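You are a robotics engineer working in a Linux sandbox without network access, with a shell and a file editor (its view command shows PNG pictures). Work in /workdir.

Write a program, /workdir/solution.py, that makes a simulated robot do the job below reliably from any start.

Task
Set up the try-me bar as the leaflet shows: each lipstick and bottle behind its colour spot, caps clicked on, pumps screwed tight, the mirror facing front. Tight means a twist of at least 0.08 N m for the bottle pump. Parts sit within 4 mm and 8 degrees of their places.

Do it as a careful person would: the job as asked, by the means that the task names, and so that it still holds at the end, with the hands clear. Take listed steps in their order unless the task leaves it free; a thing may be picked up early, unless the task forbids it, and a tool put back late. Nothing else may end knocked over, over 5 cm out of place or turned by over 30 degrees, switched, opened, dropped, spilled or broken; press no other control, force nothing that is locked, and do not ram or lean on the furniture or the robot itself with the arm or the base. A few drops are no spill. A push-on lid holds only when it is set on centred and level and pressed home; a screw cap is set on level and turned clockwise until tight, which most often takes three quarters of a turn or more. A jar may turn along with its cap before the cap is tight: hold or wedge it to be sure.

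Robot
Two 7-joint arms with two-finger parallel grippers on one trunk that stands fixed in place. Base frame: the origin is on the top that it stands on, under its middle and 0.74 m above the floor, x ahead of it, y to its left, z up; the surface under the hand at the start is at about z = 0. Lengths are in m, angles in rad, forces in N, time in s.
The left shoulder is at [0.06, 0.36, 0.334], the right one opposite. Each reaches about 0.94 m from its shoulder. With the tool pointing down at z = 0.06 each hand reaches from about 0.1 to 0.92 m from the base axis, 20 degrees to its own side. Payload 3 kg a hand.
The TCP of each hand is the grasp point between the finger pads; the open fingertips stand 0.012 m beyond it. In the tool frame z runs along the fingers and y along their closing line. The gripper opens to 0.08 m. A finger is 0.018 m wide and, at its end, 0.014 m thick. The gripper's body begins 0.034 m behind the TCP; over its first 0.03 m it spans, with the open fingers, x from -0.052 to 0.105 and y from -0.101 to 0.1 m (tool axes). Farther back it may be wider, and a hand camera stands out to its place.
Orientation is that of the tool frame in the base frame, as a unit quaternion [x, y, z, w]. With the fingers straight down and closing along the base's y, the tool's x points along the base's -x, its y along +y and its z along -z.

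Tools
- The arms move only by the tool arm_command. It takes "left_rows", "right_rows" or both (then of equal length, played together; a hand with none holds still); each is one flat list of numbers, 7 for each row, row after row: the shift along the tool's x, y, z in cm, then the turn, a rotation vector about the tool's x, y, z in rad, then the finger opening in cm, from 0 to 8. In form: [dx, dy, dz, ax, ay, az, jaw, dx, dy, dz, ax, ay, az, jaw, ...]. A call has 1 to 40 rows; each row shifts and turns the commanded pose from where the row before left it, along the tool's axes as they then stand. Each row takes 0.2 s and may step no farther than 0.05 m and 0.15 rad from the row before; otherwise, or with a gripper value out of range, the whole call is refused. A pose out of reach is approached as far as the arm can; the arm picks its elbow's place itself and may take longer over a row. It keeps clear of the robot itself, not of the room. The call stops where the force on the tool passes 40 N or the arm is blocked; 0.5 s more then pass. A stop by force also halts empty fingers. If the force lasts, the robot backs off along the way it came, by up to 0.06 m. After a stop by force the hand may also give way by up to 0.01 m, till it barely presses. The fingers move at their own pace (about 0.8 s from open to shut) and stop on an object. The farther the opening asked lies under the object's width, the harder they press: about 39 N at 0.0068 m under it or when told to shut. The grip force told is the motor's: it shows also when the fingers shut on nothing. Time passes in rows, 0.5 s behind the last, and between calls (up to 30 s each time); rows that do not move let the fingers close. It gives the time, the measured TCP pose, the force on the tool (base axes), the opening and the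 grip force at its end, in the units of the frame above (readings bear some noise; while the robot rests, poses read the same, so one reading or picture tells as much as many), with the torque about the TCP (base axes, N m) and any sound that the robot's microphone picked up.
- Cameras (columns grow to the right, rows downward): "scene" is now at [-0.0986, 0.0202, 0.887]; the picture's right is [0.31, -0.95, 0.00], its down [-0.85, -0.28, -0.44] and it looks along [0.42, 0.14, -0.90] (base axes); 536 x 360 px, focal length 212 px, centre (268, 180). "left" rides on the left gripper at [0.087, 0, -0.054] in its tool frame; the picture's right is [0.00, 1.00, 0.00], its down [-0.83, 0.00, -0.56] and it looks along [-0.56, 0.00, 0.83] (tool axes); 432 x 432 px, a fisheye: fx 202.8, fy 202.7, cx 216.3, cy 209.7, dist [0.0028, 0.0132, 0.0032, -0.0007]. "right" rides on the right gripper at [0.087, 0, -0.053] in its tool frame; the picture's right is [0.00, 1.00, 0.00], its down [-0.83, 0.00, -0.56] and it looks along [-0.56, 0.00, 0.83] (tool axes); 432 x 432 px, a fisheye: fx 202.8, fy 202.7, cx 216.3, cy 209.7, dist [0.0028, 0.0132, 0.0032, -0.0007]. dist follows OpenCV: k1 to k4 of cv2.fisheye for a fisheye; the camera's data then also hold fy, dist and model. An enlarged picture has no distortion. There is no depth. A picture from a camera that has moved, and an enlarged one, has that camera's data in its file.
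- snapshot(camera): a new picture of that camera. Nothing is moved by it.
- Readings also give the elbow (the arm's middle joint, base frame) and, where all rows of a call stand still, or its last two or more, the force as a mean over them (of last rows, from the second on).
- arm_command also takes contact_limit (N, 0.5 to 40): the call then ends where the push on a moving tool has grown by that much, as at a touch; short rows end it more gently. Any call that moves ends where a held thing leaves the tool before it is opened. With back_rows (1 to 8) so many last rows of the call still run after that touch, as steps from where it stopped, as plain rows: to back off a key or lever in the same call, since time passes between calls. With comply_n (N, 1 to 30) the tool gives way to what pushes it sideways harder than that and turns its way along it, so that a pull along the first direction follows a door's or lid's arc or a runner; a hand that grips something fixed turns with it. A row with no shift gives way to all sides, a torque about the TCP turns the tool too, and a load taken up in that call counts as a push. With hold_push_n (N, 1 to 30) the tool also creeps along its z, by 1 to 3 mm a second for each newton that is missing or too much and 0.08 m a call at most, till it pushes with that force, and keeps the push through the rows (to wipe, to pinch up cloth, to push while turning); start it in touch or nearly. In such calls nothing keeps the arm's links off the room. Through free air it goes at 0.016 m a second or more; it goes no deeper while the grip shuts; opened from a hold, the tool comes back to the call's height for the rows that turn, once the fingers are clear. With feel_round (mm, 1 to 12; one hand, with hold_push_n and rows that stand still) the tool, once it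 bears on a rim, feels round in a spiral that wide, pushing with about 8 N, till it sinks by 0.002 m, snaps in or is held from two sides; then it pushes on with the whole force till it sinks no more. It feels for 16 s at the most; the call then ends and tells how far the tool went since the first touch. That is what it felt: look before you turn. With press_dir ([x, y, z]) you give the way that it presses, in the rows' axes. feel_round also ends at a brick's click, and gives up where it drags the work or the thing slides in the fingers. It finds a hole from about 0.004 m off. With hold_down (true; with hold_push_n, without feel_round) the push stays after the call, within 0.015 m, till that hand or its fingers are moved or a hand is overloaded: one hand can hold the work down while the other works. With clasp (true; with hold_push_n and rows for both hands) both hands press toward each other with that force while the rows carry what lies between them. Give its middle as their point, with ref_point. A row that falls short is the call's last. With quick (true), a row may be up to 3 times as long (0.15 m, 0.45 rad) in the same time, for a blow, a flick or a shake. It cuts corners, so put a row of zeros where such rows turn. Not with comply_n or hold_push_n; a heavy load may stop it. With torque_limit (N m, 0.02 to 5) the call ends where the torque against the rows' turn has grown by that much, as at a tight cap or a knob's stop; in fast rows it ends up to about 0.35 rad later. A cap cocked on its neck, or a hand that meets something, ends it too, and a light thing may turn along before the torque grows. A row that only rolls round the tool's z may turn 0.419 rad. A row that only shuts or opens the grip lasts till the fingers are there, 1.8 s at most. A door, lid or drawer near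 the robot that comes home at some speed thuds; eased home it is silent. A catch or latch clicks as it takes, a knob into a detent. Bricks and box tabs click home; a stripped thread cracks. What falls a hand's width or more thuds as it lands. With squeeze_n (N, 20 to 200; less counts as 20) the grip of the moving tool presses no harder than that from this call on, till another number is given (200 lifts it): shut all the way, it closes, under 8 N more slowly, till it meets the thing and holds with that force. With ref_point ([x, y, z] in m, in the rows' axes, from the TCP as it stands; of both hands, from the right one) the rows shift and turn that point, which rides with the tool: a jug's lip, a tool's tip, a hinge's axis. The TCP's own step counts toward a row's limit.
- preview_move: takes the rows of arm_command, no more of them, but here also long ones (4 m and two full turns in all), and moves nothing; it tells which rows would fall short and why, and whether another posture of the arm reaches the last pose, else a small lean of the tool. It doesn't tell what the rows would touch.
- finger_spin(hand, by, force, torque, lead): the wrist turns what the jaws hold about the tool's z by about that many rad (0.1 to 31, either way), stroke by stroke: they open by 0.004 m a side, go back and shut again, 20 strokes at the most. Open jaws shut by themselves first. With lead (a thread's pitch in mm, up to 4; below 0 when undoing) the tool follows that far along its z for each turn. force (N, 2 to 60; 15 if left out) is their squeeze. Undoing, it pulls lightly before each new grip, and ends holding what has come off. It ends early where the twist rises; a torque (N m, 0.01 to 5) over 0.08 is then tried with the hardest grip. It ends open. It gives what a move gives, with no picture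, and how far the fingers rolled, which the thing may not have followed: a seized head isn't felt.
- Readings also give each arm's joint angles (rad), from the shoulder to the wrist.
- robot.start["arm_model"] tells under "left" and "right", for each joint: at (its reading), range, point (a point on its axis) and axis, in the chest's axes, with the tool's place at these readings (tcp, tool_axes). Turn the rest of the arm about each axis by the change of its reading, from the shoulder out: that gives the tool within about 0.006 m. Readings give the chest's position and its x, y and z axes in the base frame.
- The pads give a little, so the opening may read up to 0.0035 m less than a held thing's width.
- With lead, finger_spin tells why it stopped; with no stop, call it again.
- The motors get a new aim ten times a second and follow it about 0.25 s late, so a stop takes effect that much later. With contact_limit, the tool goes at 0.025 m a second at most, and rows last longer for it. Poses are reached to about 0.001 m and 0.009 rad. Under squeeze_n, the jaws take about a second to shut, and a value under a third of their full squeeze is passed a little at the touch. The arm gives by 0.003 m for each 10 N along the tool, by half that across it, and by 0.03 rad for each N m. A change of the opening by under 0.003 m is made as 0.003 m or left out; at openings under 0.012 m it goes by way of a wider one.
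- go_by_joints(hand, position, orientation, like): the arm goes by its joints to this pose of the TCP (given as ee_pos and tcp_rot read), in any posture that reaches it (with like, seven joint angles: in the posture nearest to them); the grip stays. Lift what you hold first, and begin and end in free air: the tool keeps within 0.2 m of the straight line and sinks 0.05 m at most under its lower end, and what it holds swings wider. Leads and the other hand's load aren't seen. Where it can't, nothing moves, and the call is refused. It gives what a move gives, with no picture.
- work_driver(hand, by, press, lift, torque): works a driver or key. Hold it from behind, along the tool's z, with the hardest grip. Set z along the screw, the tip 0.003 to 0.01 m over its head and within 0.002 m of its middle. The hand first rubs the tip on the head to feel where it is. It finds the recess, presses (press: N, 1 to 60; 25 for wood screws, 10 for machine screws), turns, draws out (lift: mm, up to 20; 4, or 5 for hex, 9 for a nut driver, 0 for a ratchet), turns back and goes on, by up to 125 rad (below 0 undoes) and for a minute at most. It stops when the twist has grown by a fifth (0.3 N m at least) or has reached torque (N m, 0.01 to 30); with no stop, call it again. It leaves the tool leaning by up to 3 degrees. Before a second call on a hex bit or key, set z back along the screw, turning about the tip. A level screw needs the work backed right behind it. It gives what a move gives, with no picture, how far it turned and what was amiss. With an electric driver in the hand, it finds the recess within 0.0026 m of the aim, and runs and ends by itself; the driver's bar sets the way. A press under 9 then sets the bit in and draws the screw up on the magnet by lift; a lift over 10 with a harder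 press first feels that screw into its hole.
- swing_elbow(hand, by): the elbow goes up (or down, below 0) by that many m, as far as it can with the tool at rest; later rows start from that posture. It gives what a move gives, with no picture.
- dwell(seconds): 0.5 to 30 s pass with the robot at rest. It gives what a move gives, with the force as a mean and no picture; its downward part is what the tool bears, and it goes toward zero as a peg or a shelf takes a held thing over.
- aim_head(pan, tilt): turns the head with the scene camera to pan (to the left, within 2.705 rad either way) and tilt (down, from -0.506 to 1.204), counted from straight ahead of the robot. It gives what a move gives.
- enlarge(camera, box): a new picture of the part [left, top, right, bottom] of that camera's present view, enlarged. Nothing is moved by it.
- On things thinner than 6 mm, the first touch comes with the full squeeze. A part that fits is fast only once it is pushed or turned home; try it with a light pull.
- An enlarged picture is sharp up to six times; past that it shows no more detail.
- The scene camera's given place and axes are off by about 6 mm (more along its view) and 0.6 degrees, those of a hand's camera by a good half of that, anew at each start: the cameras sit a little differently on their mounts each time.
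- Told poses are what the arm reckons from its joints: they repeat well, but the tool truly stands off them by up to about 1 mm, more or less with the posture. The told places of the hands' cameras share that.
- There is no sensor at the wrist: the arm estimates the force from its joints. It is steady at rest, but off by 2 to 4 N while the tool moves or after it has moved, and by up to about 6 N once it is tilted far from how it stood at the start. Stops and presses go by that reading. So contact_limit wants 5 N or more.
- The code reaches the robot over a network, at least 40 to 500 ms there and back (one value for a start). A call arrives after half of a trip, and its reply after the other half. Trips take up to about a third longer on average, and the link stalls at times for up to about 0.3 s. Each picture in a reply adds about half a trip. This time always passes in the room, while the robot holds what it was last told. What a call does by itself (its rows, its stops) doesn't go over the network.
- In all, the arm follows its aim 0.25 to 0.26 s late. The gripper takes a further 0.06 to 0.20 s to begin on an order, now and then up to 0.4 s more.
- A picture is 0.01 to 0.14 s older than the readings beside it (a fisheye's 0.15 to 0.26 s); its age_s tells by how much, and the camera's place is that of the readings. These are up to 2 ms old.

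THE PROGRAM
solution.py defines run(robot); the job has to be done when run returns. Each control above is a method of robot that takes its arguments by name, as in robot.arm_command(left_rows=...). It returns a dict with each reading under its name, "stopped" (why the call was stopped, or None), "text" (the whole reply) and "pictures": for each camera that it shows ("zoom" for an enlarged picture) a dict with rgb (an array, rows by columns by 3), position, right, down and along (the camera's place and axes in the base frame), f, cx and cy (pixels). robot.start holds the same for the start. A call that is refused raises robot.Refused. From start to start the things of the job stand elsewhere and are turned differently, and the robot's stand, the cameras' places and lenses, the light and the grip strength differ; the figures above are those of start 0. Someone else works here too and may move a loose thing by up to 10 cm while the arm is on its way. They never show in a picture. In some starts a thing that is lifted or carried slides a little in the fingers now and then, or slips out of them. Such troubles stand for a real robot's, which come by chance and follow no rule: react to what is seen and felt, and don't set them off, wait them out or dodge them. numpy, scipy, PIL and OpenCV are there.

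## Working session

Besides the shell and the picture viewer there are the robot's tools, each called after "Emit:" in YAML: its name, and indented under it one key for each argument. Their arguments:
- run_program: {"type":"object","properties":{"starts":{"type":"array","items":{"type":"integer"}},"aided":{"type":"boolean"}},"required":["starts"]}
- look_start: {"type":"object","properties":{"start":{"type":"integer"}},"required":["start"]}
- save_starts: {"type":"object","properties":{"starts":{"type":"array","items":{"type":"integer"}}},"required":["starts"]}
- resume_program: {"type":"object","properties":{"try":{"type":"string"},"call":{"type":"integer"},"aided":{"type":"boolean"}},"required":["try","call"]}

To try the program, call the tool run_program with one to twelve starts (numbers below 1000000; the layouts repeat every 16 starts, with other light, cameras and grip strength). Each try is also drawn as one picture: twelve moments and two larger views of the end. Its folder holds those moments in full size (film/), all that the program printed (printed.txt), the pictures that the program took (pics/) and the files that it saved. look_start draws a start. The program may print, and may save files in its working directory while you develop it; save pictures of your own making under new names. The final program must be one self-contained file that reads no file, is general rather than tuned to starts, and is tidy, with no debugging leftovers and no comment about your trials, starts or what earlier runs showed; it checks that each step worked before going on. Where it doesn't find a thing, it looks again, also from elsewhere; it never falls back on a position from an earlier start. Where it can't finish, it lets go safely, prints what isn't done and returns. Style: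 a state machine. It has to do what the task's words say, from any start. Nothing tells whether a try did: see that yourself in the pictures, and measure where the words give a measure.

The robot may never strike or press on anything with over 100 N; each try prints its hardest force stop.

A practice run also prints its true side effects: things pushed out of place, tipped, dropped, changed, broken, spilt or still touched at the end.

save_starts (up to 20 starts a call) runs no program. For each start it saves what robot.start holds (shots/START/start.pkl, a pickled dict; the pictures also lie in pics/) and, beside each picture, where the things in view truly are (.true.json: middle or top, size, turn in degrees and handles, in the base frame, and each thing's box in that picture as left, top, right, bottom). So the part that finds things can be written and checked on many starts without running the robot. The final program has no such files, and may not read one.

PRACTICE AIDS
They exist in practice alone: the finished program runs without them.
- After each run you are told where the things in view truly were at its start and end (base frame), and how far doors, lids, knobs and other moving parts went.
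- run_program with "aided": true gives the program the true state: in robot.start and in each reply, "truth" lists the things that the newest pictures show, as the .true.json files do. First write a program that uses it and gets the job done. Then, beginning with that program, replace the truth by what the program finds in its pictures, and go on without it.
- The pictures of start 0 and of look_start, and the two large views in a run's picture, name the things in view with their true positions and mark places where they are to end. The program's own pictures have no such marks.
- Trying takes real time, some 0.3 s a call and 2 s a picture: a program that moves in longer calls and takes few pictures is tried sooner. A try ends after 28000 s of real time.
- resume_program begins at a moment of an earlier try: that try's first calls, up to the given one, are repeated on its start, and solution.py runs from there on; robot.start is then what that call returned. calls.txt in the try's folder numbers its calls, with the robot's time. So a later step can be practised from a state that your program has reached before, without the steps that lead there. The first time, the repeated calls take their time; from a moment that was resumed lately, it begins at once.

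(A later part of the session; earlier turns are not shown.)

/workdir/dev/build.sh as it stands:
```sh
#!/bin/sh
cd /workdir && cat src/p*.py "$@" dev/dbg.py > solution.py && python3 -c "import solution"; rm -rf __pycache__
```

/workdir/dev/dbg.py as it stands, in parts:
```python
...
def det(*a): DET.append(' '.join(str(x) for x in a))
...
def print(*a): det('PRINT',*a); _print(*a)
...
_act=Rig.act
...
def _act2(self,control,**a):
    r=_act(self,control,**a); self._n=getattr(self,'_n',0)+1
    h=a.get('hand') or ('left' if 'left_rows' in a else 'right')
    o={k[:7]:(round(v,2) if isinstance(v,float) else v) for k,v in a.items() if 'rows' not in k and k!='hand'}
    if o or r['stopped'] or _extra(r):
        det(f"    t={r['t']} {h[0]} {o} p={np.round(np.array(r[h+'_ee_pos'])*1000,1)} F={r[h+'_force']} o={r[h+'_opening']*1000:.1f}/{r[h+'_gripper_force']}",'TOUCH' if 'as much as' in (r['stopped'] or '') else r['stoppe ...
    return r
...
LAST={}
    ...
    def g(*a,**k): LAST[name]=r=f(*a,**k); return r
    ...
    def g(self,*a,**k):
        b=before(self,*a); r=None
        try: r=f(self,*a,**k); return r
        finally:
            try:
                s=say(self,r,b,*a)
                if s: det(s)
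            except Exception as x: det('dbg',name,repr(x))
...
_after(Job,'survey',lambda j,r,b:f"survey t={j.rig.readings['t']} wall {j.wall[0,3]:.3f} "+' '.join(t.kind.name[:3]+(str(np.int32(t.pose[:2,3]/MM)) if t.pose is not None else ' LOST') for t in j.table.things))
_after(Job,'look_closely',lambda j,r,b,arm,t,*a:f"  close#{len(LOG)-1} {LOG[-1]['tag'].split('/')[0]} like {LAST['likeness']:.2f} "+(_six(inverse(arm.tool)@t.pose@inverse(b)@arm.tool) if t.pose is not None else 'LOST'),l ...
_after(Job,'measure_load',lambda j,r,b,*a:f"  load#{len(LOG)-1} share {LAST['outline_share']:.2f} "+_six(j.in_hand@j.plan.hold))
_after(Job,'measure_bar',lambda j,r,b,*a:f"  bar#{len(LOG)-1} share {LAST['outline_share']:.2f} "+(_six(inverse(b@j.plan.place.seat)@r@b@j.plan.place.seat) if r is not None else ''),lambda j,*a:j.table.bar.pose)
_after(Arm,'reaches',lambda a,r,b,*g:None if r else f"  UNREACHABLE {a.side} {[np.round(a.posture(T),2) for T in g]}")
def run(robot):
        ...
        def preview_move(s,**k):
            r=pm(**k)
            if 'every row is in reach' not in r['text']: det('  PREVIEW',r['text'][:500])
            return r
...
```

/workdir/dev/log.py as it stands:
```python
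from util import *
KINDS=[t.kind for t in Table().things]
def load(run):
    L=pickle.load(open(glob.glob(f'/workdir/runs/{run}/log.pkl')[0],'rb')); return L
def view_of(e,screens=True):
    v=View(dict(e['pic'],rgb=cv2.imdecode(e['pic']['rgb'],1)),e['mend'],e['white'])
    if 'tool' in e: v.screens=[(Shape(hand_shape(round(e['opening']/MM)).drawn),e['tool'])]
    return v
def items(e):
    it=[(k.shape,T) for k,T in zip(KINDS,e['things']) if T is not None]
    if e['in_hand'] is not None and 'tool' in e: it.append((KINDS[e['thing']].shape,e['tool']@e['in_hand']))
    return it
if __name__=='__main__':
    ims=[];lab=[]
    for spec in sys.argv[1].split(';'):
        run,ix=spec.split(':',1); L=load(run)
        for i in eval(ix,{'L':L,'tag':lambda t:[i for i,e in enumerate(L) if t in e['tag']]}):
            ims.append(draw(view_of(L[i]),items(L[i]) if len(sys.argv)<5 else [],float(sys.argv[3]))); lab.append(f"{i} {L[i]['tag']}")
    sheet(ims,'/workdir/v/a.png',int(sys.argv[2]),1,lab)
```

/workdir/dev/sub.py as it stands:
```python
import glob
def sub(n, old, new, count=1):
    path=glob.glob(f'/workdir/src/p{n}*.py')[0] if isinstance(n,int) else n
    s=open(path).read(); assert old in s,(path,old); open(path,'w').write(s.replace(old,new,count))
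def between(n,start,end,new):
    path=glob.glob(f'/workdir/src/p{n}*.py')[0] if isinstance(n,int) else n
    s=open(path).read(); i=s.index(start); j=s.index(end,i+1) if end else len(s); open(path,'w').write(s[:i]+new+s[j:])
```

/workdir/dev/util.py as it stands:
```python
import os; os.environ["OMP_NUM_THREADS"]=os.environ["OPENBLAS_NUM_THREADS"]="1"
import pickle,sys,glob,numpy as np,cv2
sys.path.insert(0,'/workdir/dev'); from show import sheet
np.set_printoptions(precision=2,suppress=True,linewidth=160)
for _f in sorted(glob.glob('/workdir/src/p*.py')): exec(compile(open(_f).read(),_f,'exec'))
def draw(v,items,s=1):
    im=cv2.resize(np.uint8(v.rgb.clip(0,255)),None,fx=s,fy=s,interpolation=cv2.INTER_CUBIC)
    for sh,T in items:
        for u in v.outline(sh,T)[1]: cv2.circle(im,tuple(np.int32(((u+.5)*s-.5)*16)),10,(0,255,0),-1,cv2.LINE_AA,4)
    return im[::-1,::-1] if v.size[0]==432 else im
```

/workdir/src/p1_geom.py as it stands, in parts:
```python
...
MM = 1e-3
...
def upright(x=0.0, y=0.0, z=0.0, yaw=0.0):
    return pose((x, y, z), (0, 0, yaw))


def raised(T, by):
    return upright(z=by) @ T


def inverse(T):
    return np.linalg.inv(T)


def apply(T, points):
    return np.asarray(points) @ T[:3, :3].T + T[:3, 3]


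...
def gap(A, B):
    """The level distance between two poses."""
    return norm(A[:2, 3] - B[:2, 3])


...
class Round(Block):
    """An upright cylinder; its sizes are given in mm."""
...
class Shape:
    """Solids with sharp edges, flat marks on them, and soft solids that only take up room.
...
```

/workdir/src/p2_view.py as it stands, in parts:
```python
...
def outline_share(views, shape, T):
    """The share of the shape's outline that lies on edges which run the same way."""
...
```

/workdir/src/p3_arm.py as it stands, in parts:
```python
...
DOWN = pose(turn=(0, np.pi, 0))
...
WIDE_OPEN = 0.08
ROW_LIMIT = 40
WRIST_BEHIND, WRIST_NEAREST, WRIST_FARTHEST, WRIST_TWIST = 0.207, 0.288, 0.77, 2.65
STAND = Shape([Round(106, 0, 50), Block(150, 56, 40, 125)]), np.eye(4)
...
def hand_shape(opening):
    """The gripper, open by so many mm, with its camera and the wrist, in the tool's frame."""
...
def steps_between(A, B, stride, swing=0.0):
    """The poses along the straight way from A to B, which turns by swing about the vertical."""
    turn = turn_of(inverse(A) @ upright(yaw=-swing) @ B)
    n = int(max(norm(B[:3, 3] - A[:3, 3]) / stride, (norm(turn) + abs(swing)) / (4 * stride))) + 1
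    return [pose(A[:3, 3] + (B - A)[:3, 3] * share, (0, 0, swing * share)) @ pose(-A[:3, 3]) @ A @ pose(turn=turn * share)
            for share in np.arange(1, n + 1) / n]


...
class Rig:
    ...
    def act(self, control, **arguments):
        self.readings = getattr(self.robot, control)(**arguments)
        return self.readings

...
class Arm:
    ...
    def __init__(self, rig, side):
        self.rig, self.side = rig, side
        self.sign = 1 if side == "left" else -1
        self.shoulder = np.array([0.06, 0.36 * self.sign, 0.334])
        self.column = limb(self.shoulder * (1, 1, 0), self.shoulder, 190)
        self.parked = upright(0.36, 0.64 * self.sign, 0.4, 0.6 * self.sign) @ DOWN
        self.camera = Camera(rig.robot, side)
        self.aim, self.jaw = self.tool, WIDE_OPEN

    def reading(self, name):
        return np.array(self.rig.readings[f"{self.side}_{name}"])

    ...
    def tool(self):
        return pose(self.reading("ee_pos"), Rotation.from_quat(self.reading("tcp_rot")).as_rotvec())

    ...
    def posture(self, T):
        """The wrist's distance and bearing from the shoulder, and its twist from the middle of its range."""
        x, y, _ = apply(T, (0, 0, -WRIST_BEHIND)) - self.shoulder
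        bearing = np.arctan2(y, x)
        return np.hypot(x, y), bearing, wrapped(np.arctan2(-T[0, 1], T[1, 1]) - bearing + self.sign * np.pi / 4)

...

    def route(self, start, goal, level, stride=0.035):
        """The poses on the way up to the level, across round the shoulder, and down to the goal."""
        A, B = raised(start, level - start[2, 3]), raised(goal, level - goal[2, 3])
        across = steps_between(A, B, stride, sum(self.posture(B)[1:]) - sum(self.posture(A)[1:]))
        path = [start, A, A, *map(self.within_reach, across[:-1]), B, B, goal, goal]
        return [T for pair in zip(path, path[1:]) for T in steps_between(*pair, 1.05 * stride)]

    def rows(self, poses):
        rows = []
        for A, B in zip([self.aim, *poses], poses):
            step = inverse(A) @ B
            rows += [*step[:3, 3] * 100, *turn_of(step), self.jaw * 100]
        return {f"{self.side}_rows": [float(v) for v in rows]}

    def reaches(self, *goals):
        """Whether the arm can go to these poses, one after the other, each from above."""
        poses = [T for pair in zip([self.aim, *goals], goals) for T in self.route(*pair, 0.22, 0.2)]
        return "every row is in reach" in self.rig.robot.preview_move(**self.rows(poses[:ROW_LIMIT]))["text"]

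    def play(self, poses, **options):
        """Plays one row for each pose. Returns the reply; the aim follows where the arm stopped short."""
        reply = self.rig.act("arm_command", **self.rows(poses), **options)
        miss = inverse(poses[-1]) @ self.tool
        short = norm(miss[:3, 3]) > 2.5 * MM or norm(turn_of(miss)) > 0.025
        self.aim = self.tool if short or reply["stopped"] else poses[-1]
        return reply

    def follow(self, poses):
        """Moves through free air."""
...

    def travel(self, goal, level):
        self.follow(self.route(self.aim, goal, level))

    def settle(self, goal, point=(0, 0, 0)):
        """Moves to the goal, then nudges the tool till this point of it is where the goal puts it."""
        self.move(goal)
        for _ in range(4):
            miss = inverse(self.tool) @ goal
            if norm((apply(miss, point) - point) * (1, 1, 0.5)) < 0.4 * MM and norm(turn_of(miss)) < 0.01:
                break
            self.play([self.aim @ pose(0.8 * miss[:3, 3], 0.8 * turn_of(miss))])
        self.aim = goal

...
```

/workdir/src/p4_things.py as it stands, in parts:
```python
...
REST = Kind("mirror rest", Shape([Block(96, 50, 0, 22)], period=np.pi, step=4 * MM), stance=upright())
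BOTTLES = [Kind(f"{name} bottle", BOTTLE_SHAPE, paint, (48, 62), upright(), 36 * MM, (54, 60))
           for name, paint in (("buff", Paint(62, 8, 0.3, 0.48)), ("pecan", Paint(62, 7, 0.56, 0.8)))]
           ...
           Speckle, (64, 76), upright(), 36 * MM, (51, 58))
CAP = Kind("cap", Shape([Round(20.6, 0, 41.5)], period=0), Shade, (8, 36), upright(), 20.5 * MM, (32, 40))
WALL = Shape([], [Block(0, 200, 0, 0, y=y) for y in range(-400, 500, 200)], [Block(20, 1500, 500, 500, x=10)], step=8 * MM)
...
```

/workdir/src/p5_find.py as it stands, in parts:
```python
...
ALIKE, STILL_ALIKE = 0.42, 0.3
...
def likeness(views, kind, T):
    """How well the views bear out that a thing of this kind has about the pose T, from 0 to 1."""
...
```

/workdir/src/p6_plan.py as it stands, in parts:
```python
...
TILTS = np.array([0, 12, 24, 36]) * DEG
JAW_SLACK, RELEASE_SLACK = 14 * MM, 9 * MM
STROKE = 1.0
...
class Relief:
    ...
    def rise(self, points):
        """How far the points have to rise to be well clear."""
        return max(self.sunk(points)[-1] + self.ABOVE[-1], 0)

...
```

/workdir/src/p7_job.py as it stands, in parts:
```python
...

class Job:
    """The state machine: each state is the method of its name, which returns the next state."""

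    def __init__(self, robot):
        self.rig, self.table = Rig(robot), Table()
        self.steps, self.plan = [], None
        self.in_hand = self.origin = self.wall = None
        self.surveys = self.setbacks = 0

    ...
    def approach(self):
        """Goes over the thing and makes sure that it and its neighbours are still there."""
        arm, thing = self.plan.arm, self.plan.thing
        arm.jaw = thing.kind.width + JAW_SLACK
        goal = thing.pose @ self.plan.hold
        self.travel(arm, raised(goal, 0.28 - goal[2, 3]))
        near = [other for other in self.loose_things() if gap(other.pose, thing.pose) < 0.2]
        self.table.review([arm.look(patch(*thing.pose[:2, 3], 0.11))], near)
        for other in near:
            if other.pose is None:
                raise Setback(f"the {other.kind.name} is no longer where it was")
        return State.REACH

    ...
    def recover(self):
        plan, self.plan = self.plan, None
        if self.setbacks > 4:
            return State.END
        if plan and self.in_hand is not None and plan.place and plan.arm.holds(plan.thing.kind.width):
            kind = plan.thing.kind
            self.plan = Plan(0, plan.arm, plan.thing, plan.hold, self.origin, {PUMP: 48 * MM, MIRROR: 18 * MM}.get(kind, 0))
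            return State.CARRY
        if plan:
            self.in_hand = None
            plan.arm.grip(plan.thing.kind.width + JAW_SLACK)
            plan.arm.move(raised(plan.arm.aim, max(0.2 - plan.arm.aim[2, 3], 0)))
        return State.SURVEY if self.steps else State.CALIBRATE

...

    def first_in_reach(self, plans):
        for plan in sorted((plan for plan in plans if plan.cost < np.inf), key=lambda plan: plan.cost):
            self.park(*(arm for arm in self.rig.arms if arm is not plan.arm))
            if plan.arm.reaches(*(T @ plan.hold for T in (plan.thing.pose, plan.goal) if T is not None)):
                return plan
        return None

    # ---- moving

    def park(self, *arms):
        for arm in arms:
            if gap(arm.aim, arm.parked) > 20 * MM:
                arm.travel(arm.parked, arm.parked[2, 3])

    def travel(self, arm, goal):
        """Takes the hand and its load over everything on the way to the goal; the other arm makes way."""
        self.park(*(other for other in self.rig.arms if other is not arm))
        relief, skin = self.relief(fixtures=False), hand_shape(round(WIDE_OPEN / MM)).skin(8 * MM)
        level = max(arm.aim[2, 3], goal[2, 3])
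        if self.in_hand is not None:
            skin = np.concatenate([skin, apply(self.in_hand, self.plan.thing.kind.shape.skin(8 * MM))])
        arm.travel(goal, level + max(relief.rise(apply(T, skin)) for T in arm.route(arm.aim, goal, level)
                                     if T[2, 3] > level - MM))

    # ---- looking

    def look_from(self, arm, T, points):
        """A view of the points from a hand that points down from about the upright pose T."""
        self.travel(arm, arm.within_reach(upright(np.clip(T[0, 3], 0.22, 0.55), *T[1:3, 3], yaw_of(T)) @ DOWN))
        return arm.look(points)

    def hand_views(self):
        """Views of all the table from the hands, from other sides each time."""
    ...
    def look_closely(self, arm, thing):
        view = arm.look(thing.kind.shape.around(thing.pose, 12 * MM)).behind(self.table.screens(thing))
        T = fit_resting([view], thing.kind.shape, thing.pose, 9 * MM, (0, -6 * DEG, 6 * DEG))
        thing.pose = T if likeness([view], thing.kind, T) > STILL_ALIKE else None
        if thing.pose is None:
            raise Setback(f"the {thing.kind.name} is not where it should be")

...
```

View /workdir/start0/pics/000_scene.png

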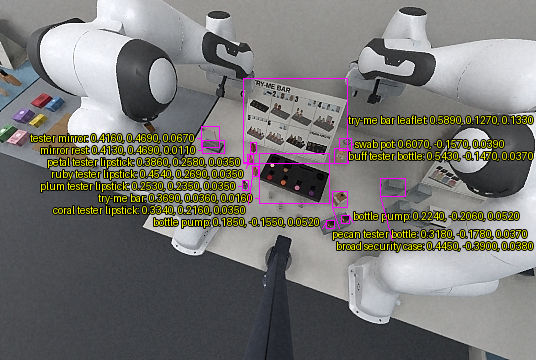

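View /workdir/runs/016_start2/film.png

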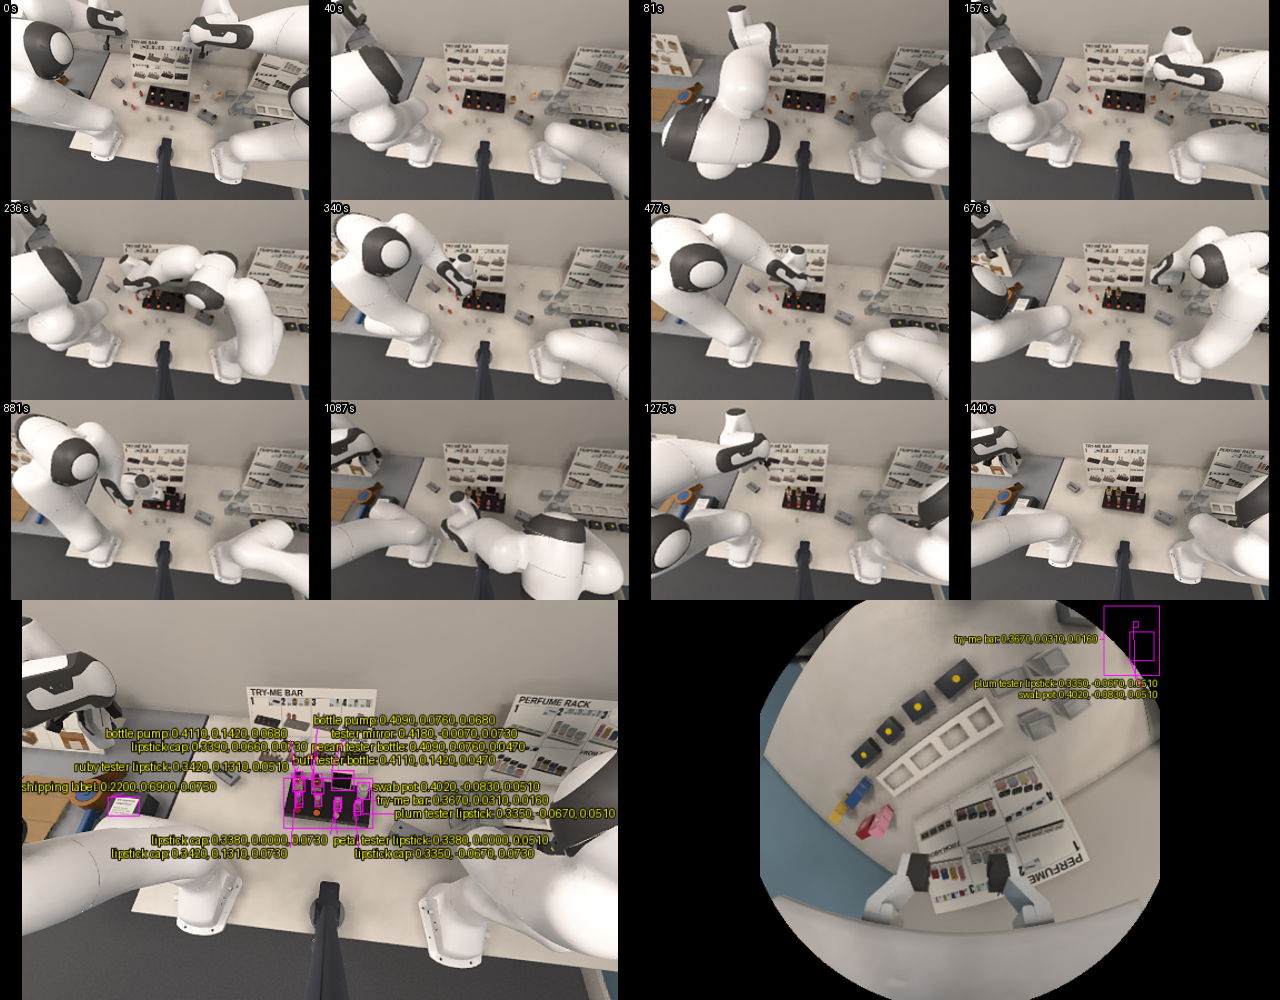

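```bash
cd /workdir && sed -n 140,260p runs/016_start2/detail.txt | cut -c1-200; for s in 0 1 4 5; do echo == $s; cat runs/016_start$s/printed.txt; done
```

```text
  close#99 grip like 0.98 [0.  0.2 0. ][-0.3  0.   1.3]
      true-nominal (cam,y,up) [ 0.3 -0.2 -0.3] tilt 0 nominal tilt 0.1
  load#100 share 0.62 [ 0.2 -0.1 -0.4][-0.  0.  0.]
  bar#101 share 0.56 [ 0.7 -0.4  0.1][ 0.   0.  -0.5]
      true-nominal (cam,y,up) [ 0.7  0.2 -1.1] tilt 0 nominal tilt 0.1
  load#102 share 0.64 [-0.2 -0.4  0.5][-0.  0. -0.]
  bar#103 share 0.55 [ 0.6 -0.3  0.1][ 0.   0.  -0.1]
    t=889.0 l {'contact': 6} p=[342.5 131.2  57. ] F=[-0.1, -1.2, 3.2] o=19.4/22.8 TOUCH 
  close#104 inspect like 0.81 [0.4 0.1 0.1][-1.1  0.   5.3]
== t=902.0 coral lipstick->coral lipstick right cost 14.5 h41 tilt12 at [257. 255.] cpu 0.0
  close#106 reach like 0.88 [0.9 0.3 0.2][ 0.9  0.  -4. ]
  close#107 reach like 0.89 [0.1 0.  0. ][-0. -0.  0.]
    t=925.6 r {'contact': 8} p=[256.5 253.8  41.2] F=[-1.0, 0.7, 1.9] o=33.4/0.0  
  close#108 grip like 0.86 [0.2 0.6 0. ][ 0.4  0.  -1.7]
      true-nominal (cam,y,up) [ 0.5  0.4 -1.6] tilt 0 nominal tilt 0.2
  load#109 share 0.62 [-0.5  0.2  1.8][ 0. -0. -0.]
  bar#110 share 0.54 [ 0.5 -0.2 -0. ][ 0.  0. -0.]
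      true-nominal (cam,y,up) [ 0.8 -0.  -0.1] tilt 0 nominal tilt 0.3
  load#111 share 0.54 [-0.1  0.4  1. ][0. 0. 0.]
  bar#112 share 0.58 [ 0.5 -0.3  0.2][ 0.   0.  -0.1]
    t=944.6 r {'contact': 6} p=[339.3  66.8  71.4] F=[-1.0, -0.5, 1.6] o=19.4/23.2 TOUCH 
    t=947.4 r {'contact': 9} p=[339.4  66.2  57.6] F=[-1.6, -1.0, 2.1] o=19.4/23.3 TOUCH 
  close#113 inspect like 0.82 [ 0.9 -0.3  0.2][-0.7 -0.   3.4]
== t=965.0 cap->cap of the ruby lipstick left cost 6.1 h32 tilt0 at [161. -19.] cpu 5.7
  close#115 reach like 1.10 [0.6 0.5 0. ][-0. -0.  0.]
    t=983.4 l {'contact': 8} p=[163.  -19.1  30.7] F=[0.6, -1.3, -0.2] o=34.2/0.0  
  close#116 grip like 0.44 [-1.4 -0.9  0. ][ 0. -0.  0.]
      true-nominal (cam,y,up) [-0.5  0.6  0.4] tilt 0 nominal tilt 0.1
  load#117 share 0.49 [-1.   0.1 -0.1][-0. -0. -0.]
  bar#118 share 0.70 [ 0.5 -0.1 -0.2][ 0.  0. -0.]
      true-nominal (cam,y,up) [-0.   0.4 -0.2] tilt 0 nominal tilt 0.1
  load#119 share 0.54 [-0.8  0.3 -0. ][-0. -0. -0.]
  bar#120 share 0.66 [ 0.4  0.1 -0.3][ 0.   0.  -0.1]
    t=1003.9 l {'contact': 6} p=[342.9 131.   85. ] F=[0.4, -0.6, 1.3] o=20.5/22.4 TOUCH 
    t=1005.6 l {'contact': 14} p=[342.6 131.2  83.9] F=[-0.3, -1.6, -0.4] o=20.5/22.6 TOUCH ['heard: snap']
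    t=1007.3 l {'contact': 20} p=[343.1 130.7  83.5] F=[-0.7, 0.2, 3.0] o=20.5/23.4 TOUCH 
  close#121 inspect like 0.23 LOST
PRINT inspect: the cap is not where it should be
survey t=1067.2 wall 0.738 bar[366  32] lea[491 106] pec[408  77] buf[410 142] rub[343 132] cor[341  66] pet[337   0] plu[335 -64] pum[ 265 -237] pum[411 141] pum[408  76] mir[417  -6] mir[443 422] sw
== t=1067.2 cap->cap of the plum lipstick right cost 6.3 h32 tilt0 at [194. 140.] cpu 3.3
  close#136 reach like 0.60 [-3.5  0.6 -0. ][-0.  0.  0.]
  close#137 reach like 0.96 [ 4.  -0.8  0. ][-0.  0.  0.]
  close#138 reach like 0.56 [-3.8  0.6 -0. ][-0.  0.  0.]
    t=1100.3 r {'contact': 8} p=[195.6 142.9  31.5] F=[0.5, 1.9, 1.1] o=34.2/0.1  
  close#139 grip like 0.45 [ 3.9  0.4 -0. ][ 0.  0. -0.]
      true-nominal (cam,y,up) [3.5 0.5 0.3] tilt 0 nominal tilt 0.1
  load#140 share 0.66 [ 4.   1.  -0.7][-0.  0.  0.]
  bar#141 share 0.83 [-0.3  0.2 -0.6][0. 0. 0.]
      true-nominal (cam,y,up) [4.2 0.7 0.9] tilt 0 nominal tilt 0.3
  load#142 share 0.65 [ 4.   0.9 -0.7][ 0. -0.  0.]
  bar#143 share 0.83 [-0.4  0.  -0.4][0.  0.  0.1]
    t=1119.3 r {'contact': 6} p=[339.1 -66.1  84.5] F=[-0.6, 0.2, 2.8] o=20.1/23.1 TOUCH 
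    t=1120.7 r {'contact': 14} p=[339.6 -66.2  83.8] F=[-0.6, 0.0, 1.3] o=20.1/22.8 TOUCH ['heard: snap']
    t=1122.4 r {'contact': 20} p=[339.5 -66.8  82.8] F=[0.4, 1.0, -0.2] o=20.1/22.9 TOUCH 
  close#144 inspect like 0.24 LOST
PRINT inspect: the cap is not where it should be
survey t=1194.5 wall 0.738 bar[366  32] lea[491 106] pec[408  77] buf[410 142] rub[343 132] cor[341  66] pet[337   0] plu[335 -64] pum[ 265 -237] pum[411 141] pum[408  76] mir[417  -6] mir[443 422] sw
== t=1194.5 cap->cap of the coral lipstick left cost 7.1 h32 tilt0 at [218.  19.] cpu 1.7
  close#159 reach like 1.11 [ 0.6 -0.   0. ][-0.  0.  0.]
    t=1220.1 l {'contact': 8} p=[218.1  19.7  30.9] F=[0.0, -1.8, -0.8] o=34.6/0.1  
  close#160 grip like 0.54 [-1.7  0.4 -0. ][-0.  0. -0.]
      true-nominal (cam,y,up) [-1.   0.1  0. ] tilt 0 nominal tilt 0.2
  load#161 share 0.61 [-1.9  0.4  0.3][0. 0. 0.]
  bar#162 share 0.68 [ 0.2 -0.2  0.1][ 0.  0. -0.]
      true-nominal (cam,y,up) [-0.9 -0.1 -0.2] tilt 0 nominal tilt 0.3
  load#163 share 0.53 [-1.7  0.8 -0.1][0. 0. 0.]
  bar#164 share 0.70 [ 0.2 -0.3  0.2][ 0.  0. -0.]
    t=1239.1 l {'contact': 6} p=[338.9  65.   99. ] F=[0.3, -2.0, 1.7] o=20.5/23.1 TOUCH 
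    t=1240.4 l {'contact': 9} p=[339.4  64.9  98.6] F=[0.1, -1.5, 0.4] o=20.5/22.7 TOUCH 
      true-nominal (cam,y,up) [-1.7  0.6  0.1] tilt 0 nominal tilt 0.2
  load#165 share 0.56 [-1.7  0.7 -0.1][ 0.  0. -0.]
  bar#166 share 0.69 [ 0.3 -0.1  0.2][ 0.  0. -0.]
      true-nominal (cam,y,up) [-1.5 -0.6  0.3] tilt 0 nominal tilt 0.2
  load#167 share 0.59 [-1.5  0.8  0. ][ 0.  0. -0.]
  bar#168 share 0.69 [ 0.3 -0.2  0.3][ 0.  0. -0.]
    t=1250.9 l {'contact': 6} p=[338.   64.5  99.3] F=[1.1, -0.6, 1.0] o=20.5/22.7 TOUCH 
    t=1253.5 l {'contact': 9} p=[337.9  64.8  85.1] F=[-0.5, 0.9, 1.3] o=20.5/22.8 TOUCH 
    t=1255.0 l {'contact': 14} p=[338.1  65.   84.5] F=[0.4, -1.0, -1.1] o=20.5/22.9 TOUCH ['heard: snap']
    t=1256.8 l {'contact': 20} p=[338.1  65.2  83.7] F=[0.4, -0.9, 0.7] o=20.5/22.7 TOUCH 
  close#169 inspect like 0.24 LOST
PRINT inspect: the cap is not where it should be
survey t=1318.4 wall 0.738 bar[366  32] lea[490 106] pec[408  77] buf[410 142] rub[343 132] cor[341  66] pet[337   0] plu[335 -64] pum[ 265 -237] pum[411 141] pum[408  76] mir[417  -6] mir[443 422] sw
== t=1318.4 cap->cap of the petal lipstick right cost 6.2 h32 tilt0 at [217.  65.] cpu 0.5
  close#183 reach like 0.82 [0.6 0.  0. ][-0. -0. -0.]
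    t=1345.9 r {'contact': 8} p=[216.6  64.8  30.6] F=[-0.9, -0.6, -0.2] o=34.2/0.1  
  close#184 grip like 0.36 [-0.6  0.7  0. ][-0.  0. -0.]
      true-nominal (cam,y,up) [-1.1  0.4  0.4] tilt 0 nominal tilt 0.3
  load#185 share 0.63 [-1.2  0.7  0.4][-0.  0.  0.]
  bar#186 share 0.70 [ 0.1  0.1 -0.2][ 0.  0. -0.]
      true-nominal (cam,y,up) [-1.3  0.5  0.1] tilt 1 nominal tilt 0.4
  load#187 share 0.58 [-1.1  1.2 -0.1][ 0. -0.  0.]
  bar#188 share 0.70 [-0.3  0.2 -0.3][ 0.  0. -0.]
    t=1364.8 r {'contact': 6} p=[336.9  -0.2  85.5] F=[0.2, 0.0, 3.0] o=20.1/23.3 TOUCH 
    t=1366.3 r {'contact': 14} p=[337.7  -0.1  83.9] F=[0.7, 0.2, 2.3] o=20.1/22.5 TOUCH ['heard: snap']
    t=1367.9 r {'contact': 20} p=[337.5   0.2  83.8] F=[0.5, 0.6, 3.0] o=20.1/23.5 TOUCH 
  close#189 inspect like 0.25 LOST
PRINT inspect: the cap is not where it should be
survey t=1436.8 wall 0.738 bar[366  32] lea[490 106] pec[408  77] buf[410 142] rub[343 132] cor[341  66] pet[337   0] plu[335 -64] pum[ 265 -237] pum[411 141] pum[408  76] mir[417  -6] mir[443 422] sw
PRINT The try-me bar is set up.
== 0
choose: the buff bottle is not in sight, or not in reach
choose: the buff bottle is not in sight, or not in reach
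choose: the buff bottle is not in sight, or not in reach
approach: the left arm did not get there (out of reach)
approach: the left arm did not get there (out of reach)
Not done: buff bottle, pump of the buff bottle, pump of the pecan bottle, swab pot, mirror, ruby lipstick, coral lipstick, petal lipstick, plum lipstick, cap of the ruby lipstick, cap of the coral lipstick, cap of the petal lipstick, cap of the plum lipstick
== 1
seat: the pecan bottle has left the fingers
carry: the right arm did not get there (out of reach)
carry: the right arm did not get there (out of reach)
carry: the right arm did not get there (out of reach)
carry: the right arm did not get there (out of reach)
Not done: buff bottle, pecan bottle, pump of the buff bottle, pump of the pecan bottle, swab pot, mirror, ruby lipstick, coral lipstick, petal lipstick, plum lipstick, cap of the ruby lipstick, cap of the coral lipstick, cap of the petal lipstick, cap of the plum lipstick
== 4
inspect: the cap is not where it should be
grip: the cap is not where it should be
grip: the cap is not where it should be
grip: the cap is not where it should be
reach: the cap is not where it should be
Not done: cap of the coral lipstick, cap of the petal lipstick, cap of the plum lipstick
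== 5
carry: the right arm did not get there (out of reach)
carry: the right arm did not get there (out of reach)
carry: the right arm did not get there (out of reach)
carry: the right arm did not get there (out of reach)
carry: the right arm did not get there (out of reach)
Not done: ruby lipstick, coral lipstick, petal lipstick, cap of the ruby lipstick, cap of the coral lipstick, cap of the petal lipstick, cap of the plum lipstick
```

```bash
cd /workdir && python3 dev/log.py "016_start2:[115,116,117,121,136,159,160,169,183]" 3 1.2 x
```

```text
(no output)
```

View /workdir/v/a.png

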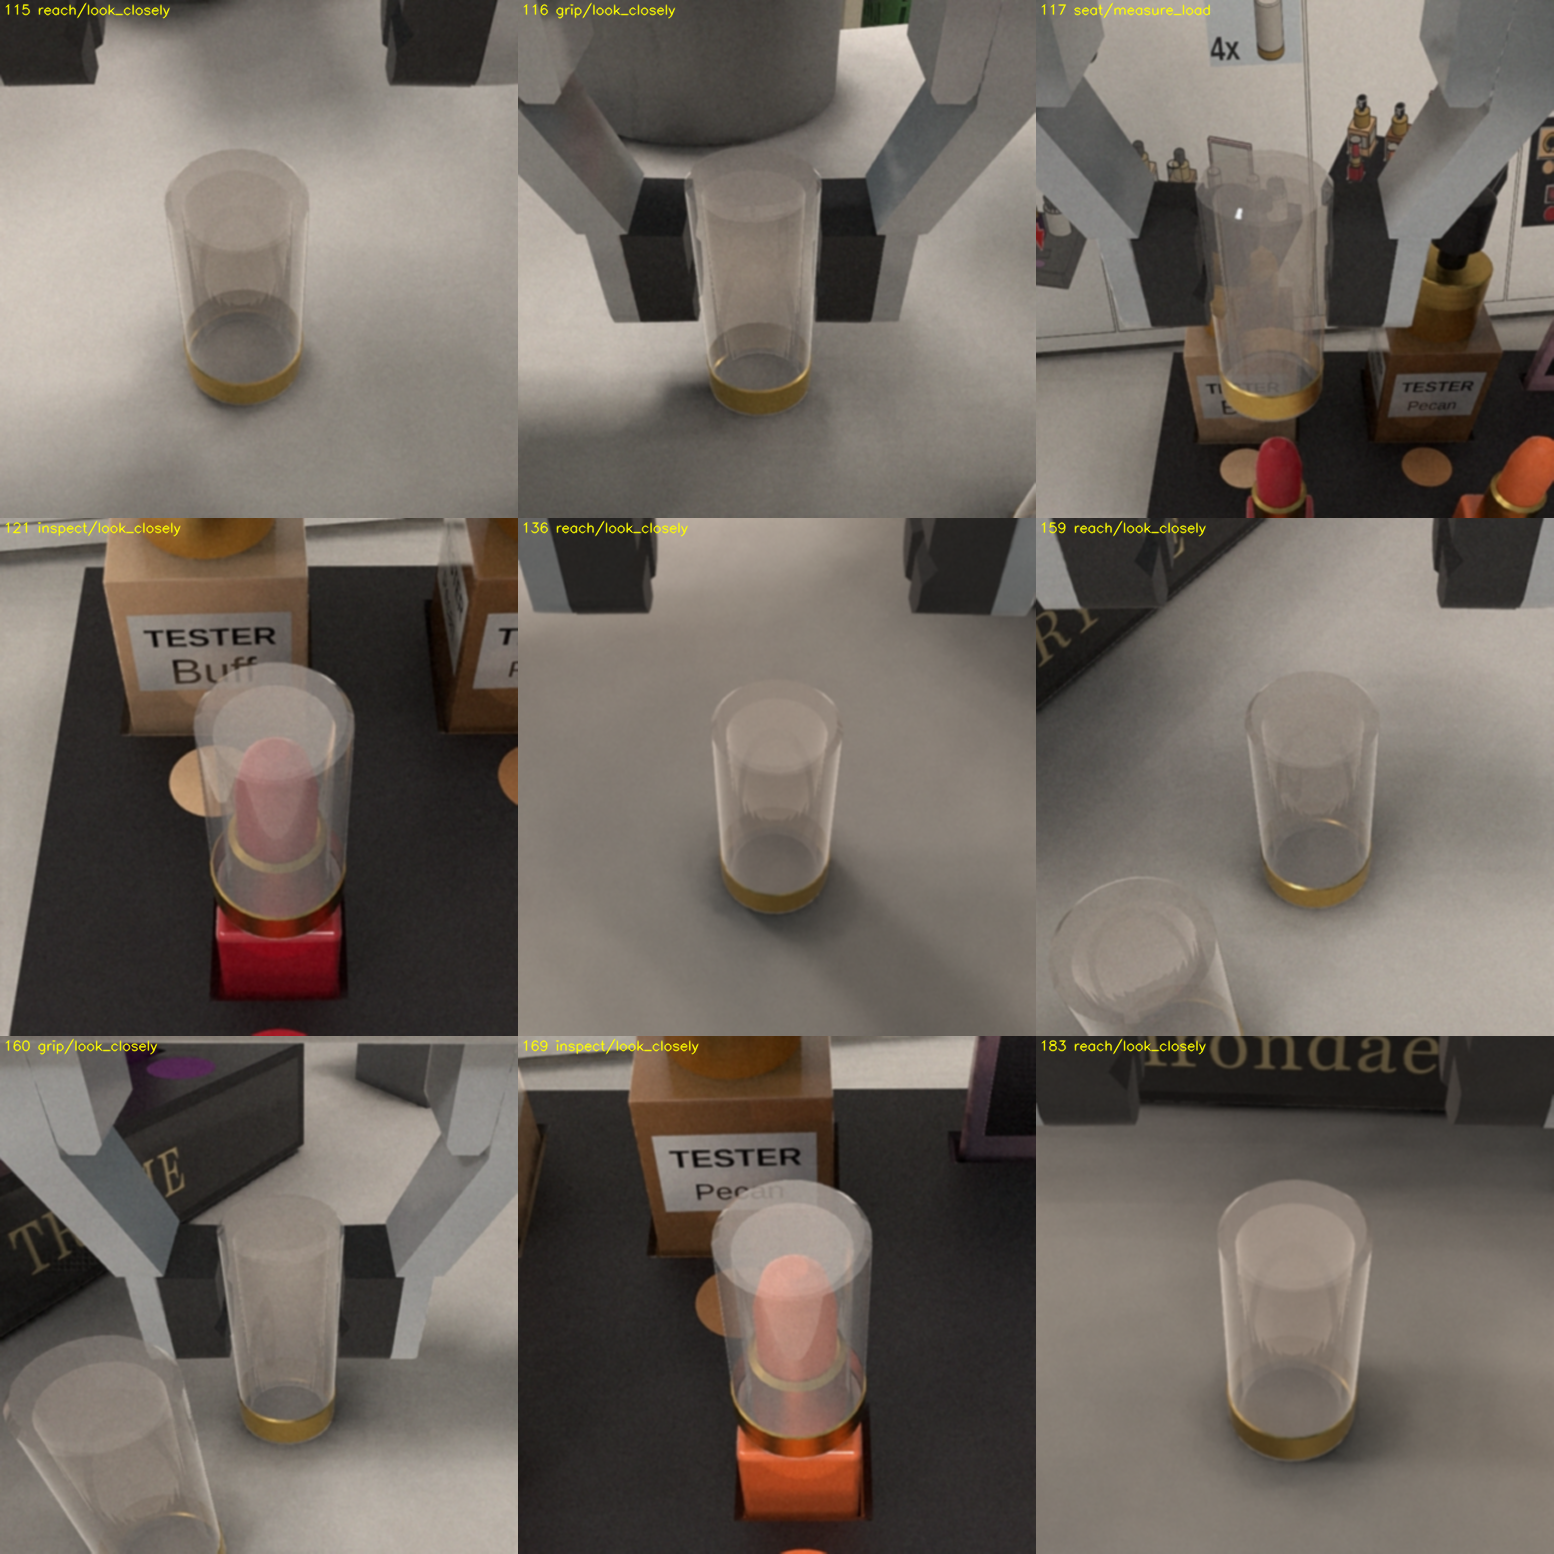

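```bash
cd /workdir && cat dev/dims.py dev/show.py; python3 - <<'E'
import sys; sys.path.insert(0,'dev')
from log import *
L=load('016_start2')
print(L[115]['true'], L[115].keys())
print([ (t['name'],t['size']) for t in L[115]['truth']])
print([ (t['name'],t['size'],t['foot_top_z']) for t in L[189]['truth']])
E
```

```text
from util import *
L=pickle.load(open('runs/008_start6/log.pkl','rb'))
SP=[Round(22,32,32,x,-56) for x in (-99,-33,33,99)]+[Round(20,32,32,x,8) for x in (-112,-46)]
SPOTS=Shape([],SP,[Block(290,144,0,32)],period=2*np.pi,step=3*MM)
mend={}
for h in ('right','left'):
    V=[View(e['pic'],np.eye(4)) for e in L if e['tag']=='bar' and e['hand']==h]; obs=[]
    P=np.array([s.middle for s in SP])
    for v in V:
        T,q=fit_standing([v],SPOTS,upright(.382,.073,0,-78*DEG),0.012)
        T,q=fit_edges([v],SPOTS,T,[1]*6,(3,2,1.2,.8,.6)); obs.append(v.project(apply(T,P))); print(round(q,2),end=' ')
    for fz in (1,0):
        def res(x):
            o=[]
            for v,u in zip(V,obs):
                v.camera=v.told@pose(x[:3],x[3:6]); X=apply(upright(x[6],x[7],x[9]*fz,x[8]),P); o.append((v.project(X)-u)*v.pixel(X.mean(0))/MM)
            return np.ravel(o)
        r=least_squares(res,[0]*6+[.382,.073,-78*DEG,0],x_scale=.001); print(h,r.x*1000,np.std(r.fun))
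    mend[h]=pose(r.x[:3],r.x[3:6])
def dims(tag,mk,d0,T,free=ON_TABLE):
    V=[View(e['pic'],mend[e['hand']]) for e in L if e['tag']==tag]; d=np.array(d0,float)
    T,q=fit_standing(V,mk(d),T,0.003)
    for reach in (2.5,2,1.5,1,1,.7,.5,.5):
        T,q=fit_edges(V,mk(d),T,free,(reach,))
        A=[];b=[]
        for v in V:
            pts,px,n=v.outline(mk(d),T); o,s=v.edges_near(px,n,max(2,reach*MM/v.pixel(apply(T,pts.mean(0))))); J=[]
            eye=apply(inverse(T),v.eye)
            for k in range(len(d)):
                d2=d.copy(); d2[k]+=1e-4; s2=mk(d2); p2=np.concatenate([p[0] for so in s2.drawn for p in so.edges(eye,s2.step)])
                p2=p2[norm(pts[:,None]-p2[None]).argmin(1)]; j=((v.project(apply(T,p2))-px)*n).sum(1)/1e-4; j[norm(p2-pts)>1e-6]=0; J.append(j)
            w=(s>0.02)/(1+(o*v.pixel(T[:3,3])/MM/reach*2)**2); A.append(np.array(J).T*w[:,None]); b.append(o*w)
        A=np.concatenate(A);b=np.concatenate(b); d+=np.linalg.solve(A.T@A+5*np.eye(len(d)),A.T@b)
    print(tag,d,T[:3,3]*1000,yaw_of(T)/DEG,lean_of(T)/DEG,q)
    return [draw(v,[(mk(d),T)]) for v in V]
ims=[]
ims+=dims('pump',lambda d:Shape([Round(d[0],d[1],d[2]),Round(d[3],d[4],d[5])],soft=[Round(9,76,83)]),[25.9,56.01,76.02,17.1,83.1,95.9],upright(.357,-.185))[:2]
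ims+=dims('cap',lambda d:Shape([Round(d[0],d[1],d[2])],[Round(d[3],d[4],d[4])]),[21.1,0.01,5.03,20.6,41.9],upright(.238,.028))
ims+=dims('pecan',lambda d:Shape([Block(d[0],d[0],0,d[1]),Round(d[2],d[1],d[3])],[Round(d[4],d[3],d[3])],period=np.pi/2),[35.9,62.1,18.6,73.1,12.1],upright(.437,-.122,0,-82*DEG))
ims+=dims('pot',lambda d:Shape([Round(d[0],0,d[1])],[Round(d[2],d[1],d[1])],[Round(28,56,78)]),[36.1,56.1,33.1],upright(.556,-.183))
ims+=dims('ruby',lambda d:Shape([Block(d[0],d[0],0,d[1]),Round(d[2],d[1],d[3])],soft=[Round(12.5,52,68)],period=np.pi/2),[20.1,36.1,15.6,52.1],upright(.482,.341,0,-90*DEG))
ims+=dims('mirror',lambda d:Shape([Block(d[0],d[1],20,d[2])],period=np.pi),[70.1,6.1,125.1],upright(.3903,.4833,.004,-57*DEG)@pose(turn=(-3*DEG,0,0)),(1,1,0,1,0,1))[1:]
sheet(ims,'v/a.png',4,1)
L0=L
for i in (8,9):
    L=[L0[i]]; dims('pump',lambda d:Shape([Round(d[0],56,d[1]),Round(d[2],d[3],d[4])],soft=[Round(9,76,83)]),[25.1,74.5,15.6,83.1,95.6],upright(.357,-.185))
for i in (12,13):
    L=[L0[i]]; dims('cap',lambda d:Shape([Round(d[0],d[1],d[2])],[Round(d[3],d[4],d[4])]),[20.8,1.01,7.03,20.1,41.5],upright(.238,.028))
L=[L0[31]]; dims('ruby',lambda d:Shape([Block(d[0],d[0],0,d[1]),Round(d[2],d[1],d[3])],soft=[Round(12.5,52,68)],period=np.pi/2),[20.1,38.1,15.6,52.1],upright(.482,.341,0,-90*DEG))
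import sys,pickle,numpy as np,cv2
from PIL import Image
def sheet(ims,out,cols=4,scale=1.0,labels=None):
    ims=[cv2.resize(np.ascontiguousarray(i),None,fx=scale,fy=scale,interpolation=cv2.INTER_AREA if scale<1 else cv2.INTER_CUBIC) for i in ims]
    h=max(i.shape[0] for i in ims);w=max(i.shape[1] for i in ims);cols=min(cols,len(ims));rows=(len(ims)+cols-1)//cols
    M=np.zeros((rows*h,cols*w,3),np.uint8)
    for k,i in enumerate(ims):
        if labels: cv2.putText(i,str(labels[k]),(3,14),0,0.45,(255,255,0),1,cv2.LINE_AA)
        M[k//cols*h:k//cols*h+i.shape[0],k%cols*w:k%cols*w+i.shape[1]]=i
    Image.fromarray(M).save(out)
if __name__=='__main__':
    L=pickle.load(open(sys.argv[1],'rb'))
    idx=eval(sys.argv[2],{'L':L,'tag':lambda t:[i for i,e in enumerate(L) if t in e['tag']]})
    sheet([L[i]['pic']['rgb'][::-1,::-1] for i in idx],'v/a.png',int(sys.argv[3]),float(sys.argv[4]),[f"{i} {L[i]['tag']}" for i in idx])
{'name': 'lipstick cap', 'centre': [0.161, -0.02, 0.021], 'size': [0.021, 0.021, 0.042], 'yaw': -48.0, 'tilt': 0, 'foot_top_z': [0.0, 0.042]} dict_keys(['tag', 'hand', 'pic', 'mend', 'white', 't', 'readings', 'things', 'in_hand', 'tool', 'opening', 'thing', 'kind', 'hold', 'goal', 'truth', 'true'])
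[('try-me bar', [0.29, 0.144, 0.032]), ('ruby tester lipstick', [0.02, 0.02, 0.07]), ('coral tester lipstick', [0.02, 0.02, 0.07]), ('petal tester lipstick', [0.02, 0.02, 0.07]), ('plum tester lipstick', [0.02, 0.02, 0.07]), ('buff tester bottle', [0.036, 0.036, 0.073]), ('pecan tester bottle', [0.036, 0.036, 0.073]), ('tester mirror', [0.07, 0.006, 0.125]), ('swab pot', [0.036, 0.036, 0.078]), ('lipstick cap', [0.021, 0.021, 0.042]), ('lipstick cap', [0.021, 0.021, 0.042]), ('lipstick cap', [0.021, 0.021, 0.042]), ('lipstick cap', [0.021, 0.021, 0.042]), ('bottle pump', [0.026, 0.026, 0.088]), ('bottle pump', [0.026, 0.026, 0.088]), ('pump holder', [0.11, 0.05, 0.056])]
[('try-me bar', [0.29, 0.144, 0.032], [0.0, 0.032]), ('ruby tester lipstick', [0.02, 0.02, 0.07], [0.016, 0.087]), ('coral tester lipstick', [0.02, 0.02, 0.07], [0.016, 0.087]), ('petal tester lipstick', [0.02, 0.02, 0.07], [0.016, 0.087]), ('plum tester lipstick', [0.02, 0.02, 0.07], [0.016, 0.087]), ('buff tester bottle', [0.036, 0.036, 0.073], [0.01, 0.083]), ('pecan tester bottle', [0.036, 0.036, 0.073], [0.01, 0.083]), ('tester mirror', [0.07, 0.006, 0.125], [0.01, 0.135]), ('swab pot', [0.036, 0.036, 0.078], [0.012, 0.09]), ('lipstick cap', [0.021, 0.021, 0.042], [0.052, 0.094]), ('lipstick cap', [0.021, 0.021, 0.042], [0.052, 0.094]), ('lipstick cap', [0.021, 0.021, 0.042], [0.052, 0.094]), ('lipstick cap', [0.021, 0.021, 0.042], [0.052, 0.094]), ('bottle pump', [0.026, 0.026, 0.088], [0.024, 0.112]), ('bottle pump', [0.026, 0.026, 0.088], [0.024, 0.112]), ('pump holder', [0.11, 0.05, 0.056], [0.0, 0.056])]
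```

```bash
cd /workdir/dev && cat > e1.py <<'E'
from sub import *
sub(3,'0.207, 0.288, 0.77, 2.65','0.207, 0.288, 0.75, 2.65\nPARKED_JOINTS = [-1.6, -0.25, 0.0, 2.05, 0.0, 1.35, 0.0]')
sub(3,'upright(0.36, 0.64 * self.sign, 0.4, 0.6 * self.sign) @ DOWN','upright(0.05, 0.84 * self.sign, 0.45, 1.6 * self.sign) @ DOWN')
sub(3,'A, B = raised(start, level - start[2, 3]), raised(goal, level - goal[2, 3])','A, B = (raised(T, max(level - T[2, 3], 0)) for T in (start, goal))')
between(3,'    def reaches','    def play','''    def reaches(self, poses):
        """Whether the arm could follow these poses."""
        return "every row is in reach" in self.rig.robot.preview_move(**self.rows(poses[:ROW_LIMIT]))["text"]

''')
between(3,'    def travel','    def settle','''    def park(self):
        """Swings the arm out to its side and brings its joints back to their plain posture."""
        if gap(self.aim, self.parked) > 20 * MM:
            try:
                self.follow(self.route(self.aim, self.parked, 0.33))
            except Setback:
                if self.tool[2, 3] < 0.3:
                    raise
        if np.abs(self.reading("joint angles") - PARKED_JOINTS).max() > 0.25:
            self.rig.act("go_by_joints", hand=self.side, position=self.parked[:3, 3].tolist(), like=PARKED_JOINTS,
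                         orientation=Rotation.from_matrix(self.parked[:3, :3]).as_quat().tolist())
            self.aim = self.tool

''')
sub(4,'Shape([Round(20.6, 0, 41.5)], period=0)','Shape([Round(20.6, 0, 41.5)], [Round(20.8, 5, 5)], period=0)')
sub(4,'(54, 60))','(54, 60, 64))')
sub(6,'JAW_SLACK, RELEASE_SLACK = 14 * MM, 9 * MM','JAW_SLACK, RELEASE_SLACK = 10 * MM, 9 * MM')
between(7,'    def first_in_reach','    # ---- looking','''    def first_in_reach(self, plans):
        self.park(*self.rig.arms)
        for plan in sorted((plan for plan in plans if plan.cost < np.inf), key=lambda plan: plan.cost):
            arm, pick = plan.arm, plan.thing.pose @ plan.hold
            poses = [*self.way(arm, arm.aim, overlook(pick), None, 0.2), *steps_between(overlook(pick), pick, 0.2)]
            if plan.goal is not None:
                poses += self.way(arm, pick, plan.goal @ plan.hold, (plan.thing.kind.shape, inverse(plan.hold)), 0.2)
            if arm.reaches(poses):
                return plan
        return None

    # ---- moving

    def park(self, *arms):
        for arm in sorted(arms, key=lambda arm: -gap(arm.aim, arm.parked)):
            arm.park()

    def way(self, arm, start, goal, load, stride):
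        """The poses that take a hand over everything on its way; load is a shape and its pose in the hand."""
        relief, skin = self.relief(fixtures=False), hand_shape(round(WIDE_OPEN / MM)).skin(8 * MM)
        if load:
            skin = np.concatenate([skin, apply(load[1], load[0].skin(8 * MM))])
        across = arm.route(*(raised(T, -T[2, 3]) for T in (start, goal)), 0, 0.025)
        return arm.route(start, goal, max(relief.rise(apply(T, skin)) for T in across), stride)

    def travel(self, arm, goal):
        """Takes the hand to the goal; the other arm makes way."""
        self.park(*(other for other in self.rig.arms if other is not arm))
        load = None if self.in_hand is None else (self.plan.thing.kind.shape, self.in_hand)
        arm.follow(self.way(arm, arm.aim, goal, load, 0.035))

''')
sub(3,'def route(self, start, goal, level, stride=0.035):','def route(self, start, goal, level, stride):')
sub(3,'self.parked, 0.33))','self.parked, 0.33, 0.035))')
sub(7,'''class Job:''','''def overlook(T):
    return raised(T, 0.28 - T[2, 3])


class Job:''')
sub(7,'''        goal = thing.pose @ self.plan.hold
        self.travel(arm, raised(goal, 0.28 - goal[2, 3]))
''','''        self.travel(arm, overlook(thing.pose @ self.plan.hold))
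''')
sub(7,'thing.pose = T if likeness([view], thing.kind, T) > STILL_ALIKE else None','thing.pose = T if outline_share([view], thing.kind.shape, T) > 0.35 else None')
sub(7,'self.setbacks > 4','self.setbacks > 10')
sub('/workdir/dev/dbg.py',"like {LAST['likeness']:.2f}","share {LAST['outline_share']:.2f}")
sub('/workdir/dev/dbg.py',"{[np.round(a.posture(T),2) for T in g]}","{np.round(a.posture(g[0][-1]),2)} rows {len(g[0])}")
sub('/workdir/dev/dbg.py',"    r=_act(self,control,**a);","    if control=='go_by_joints': det('    joints',np.round(self.readings[a['hand']+'_joint angles'],1))\n    r=_act(self,control,**a);")
sub('/workdir/dev/dbg.py',"and k!='hand'}","and k not in('hand','position','like','orientation')}")
E
python3 e1.py && ./build.sh
```

```text
(no output)
```

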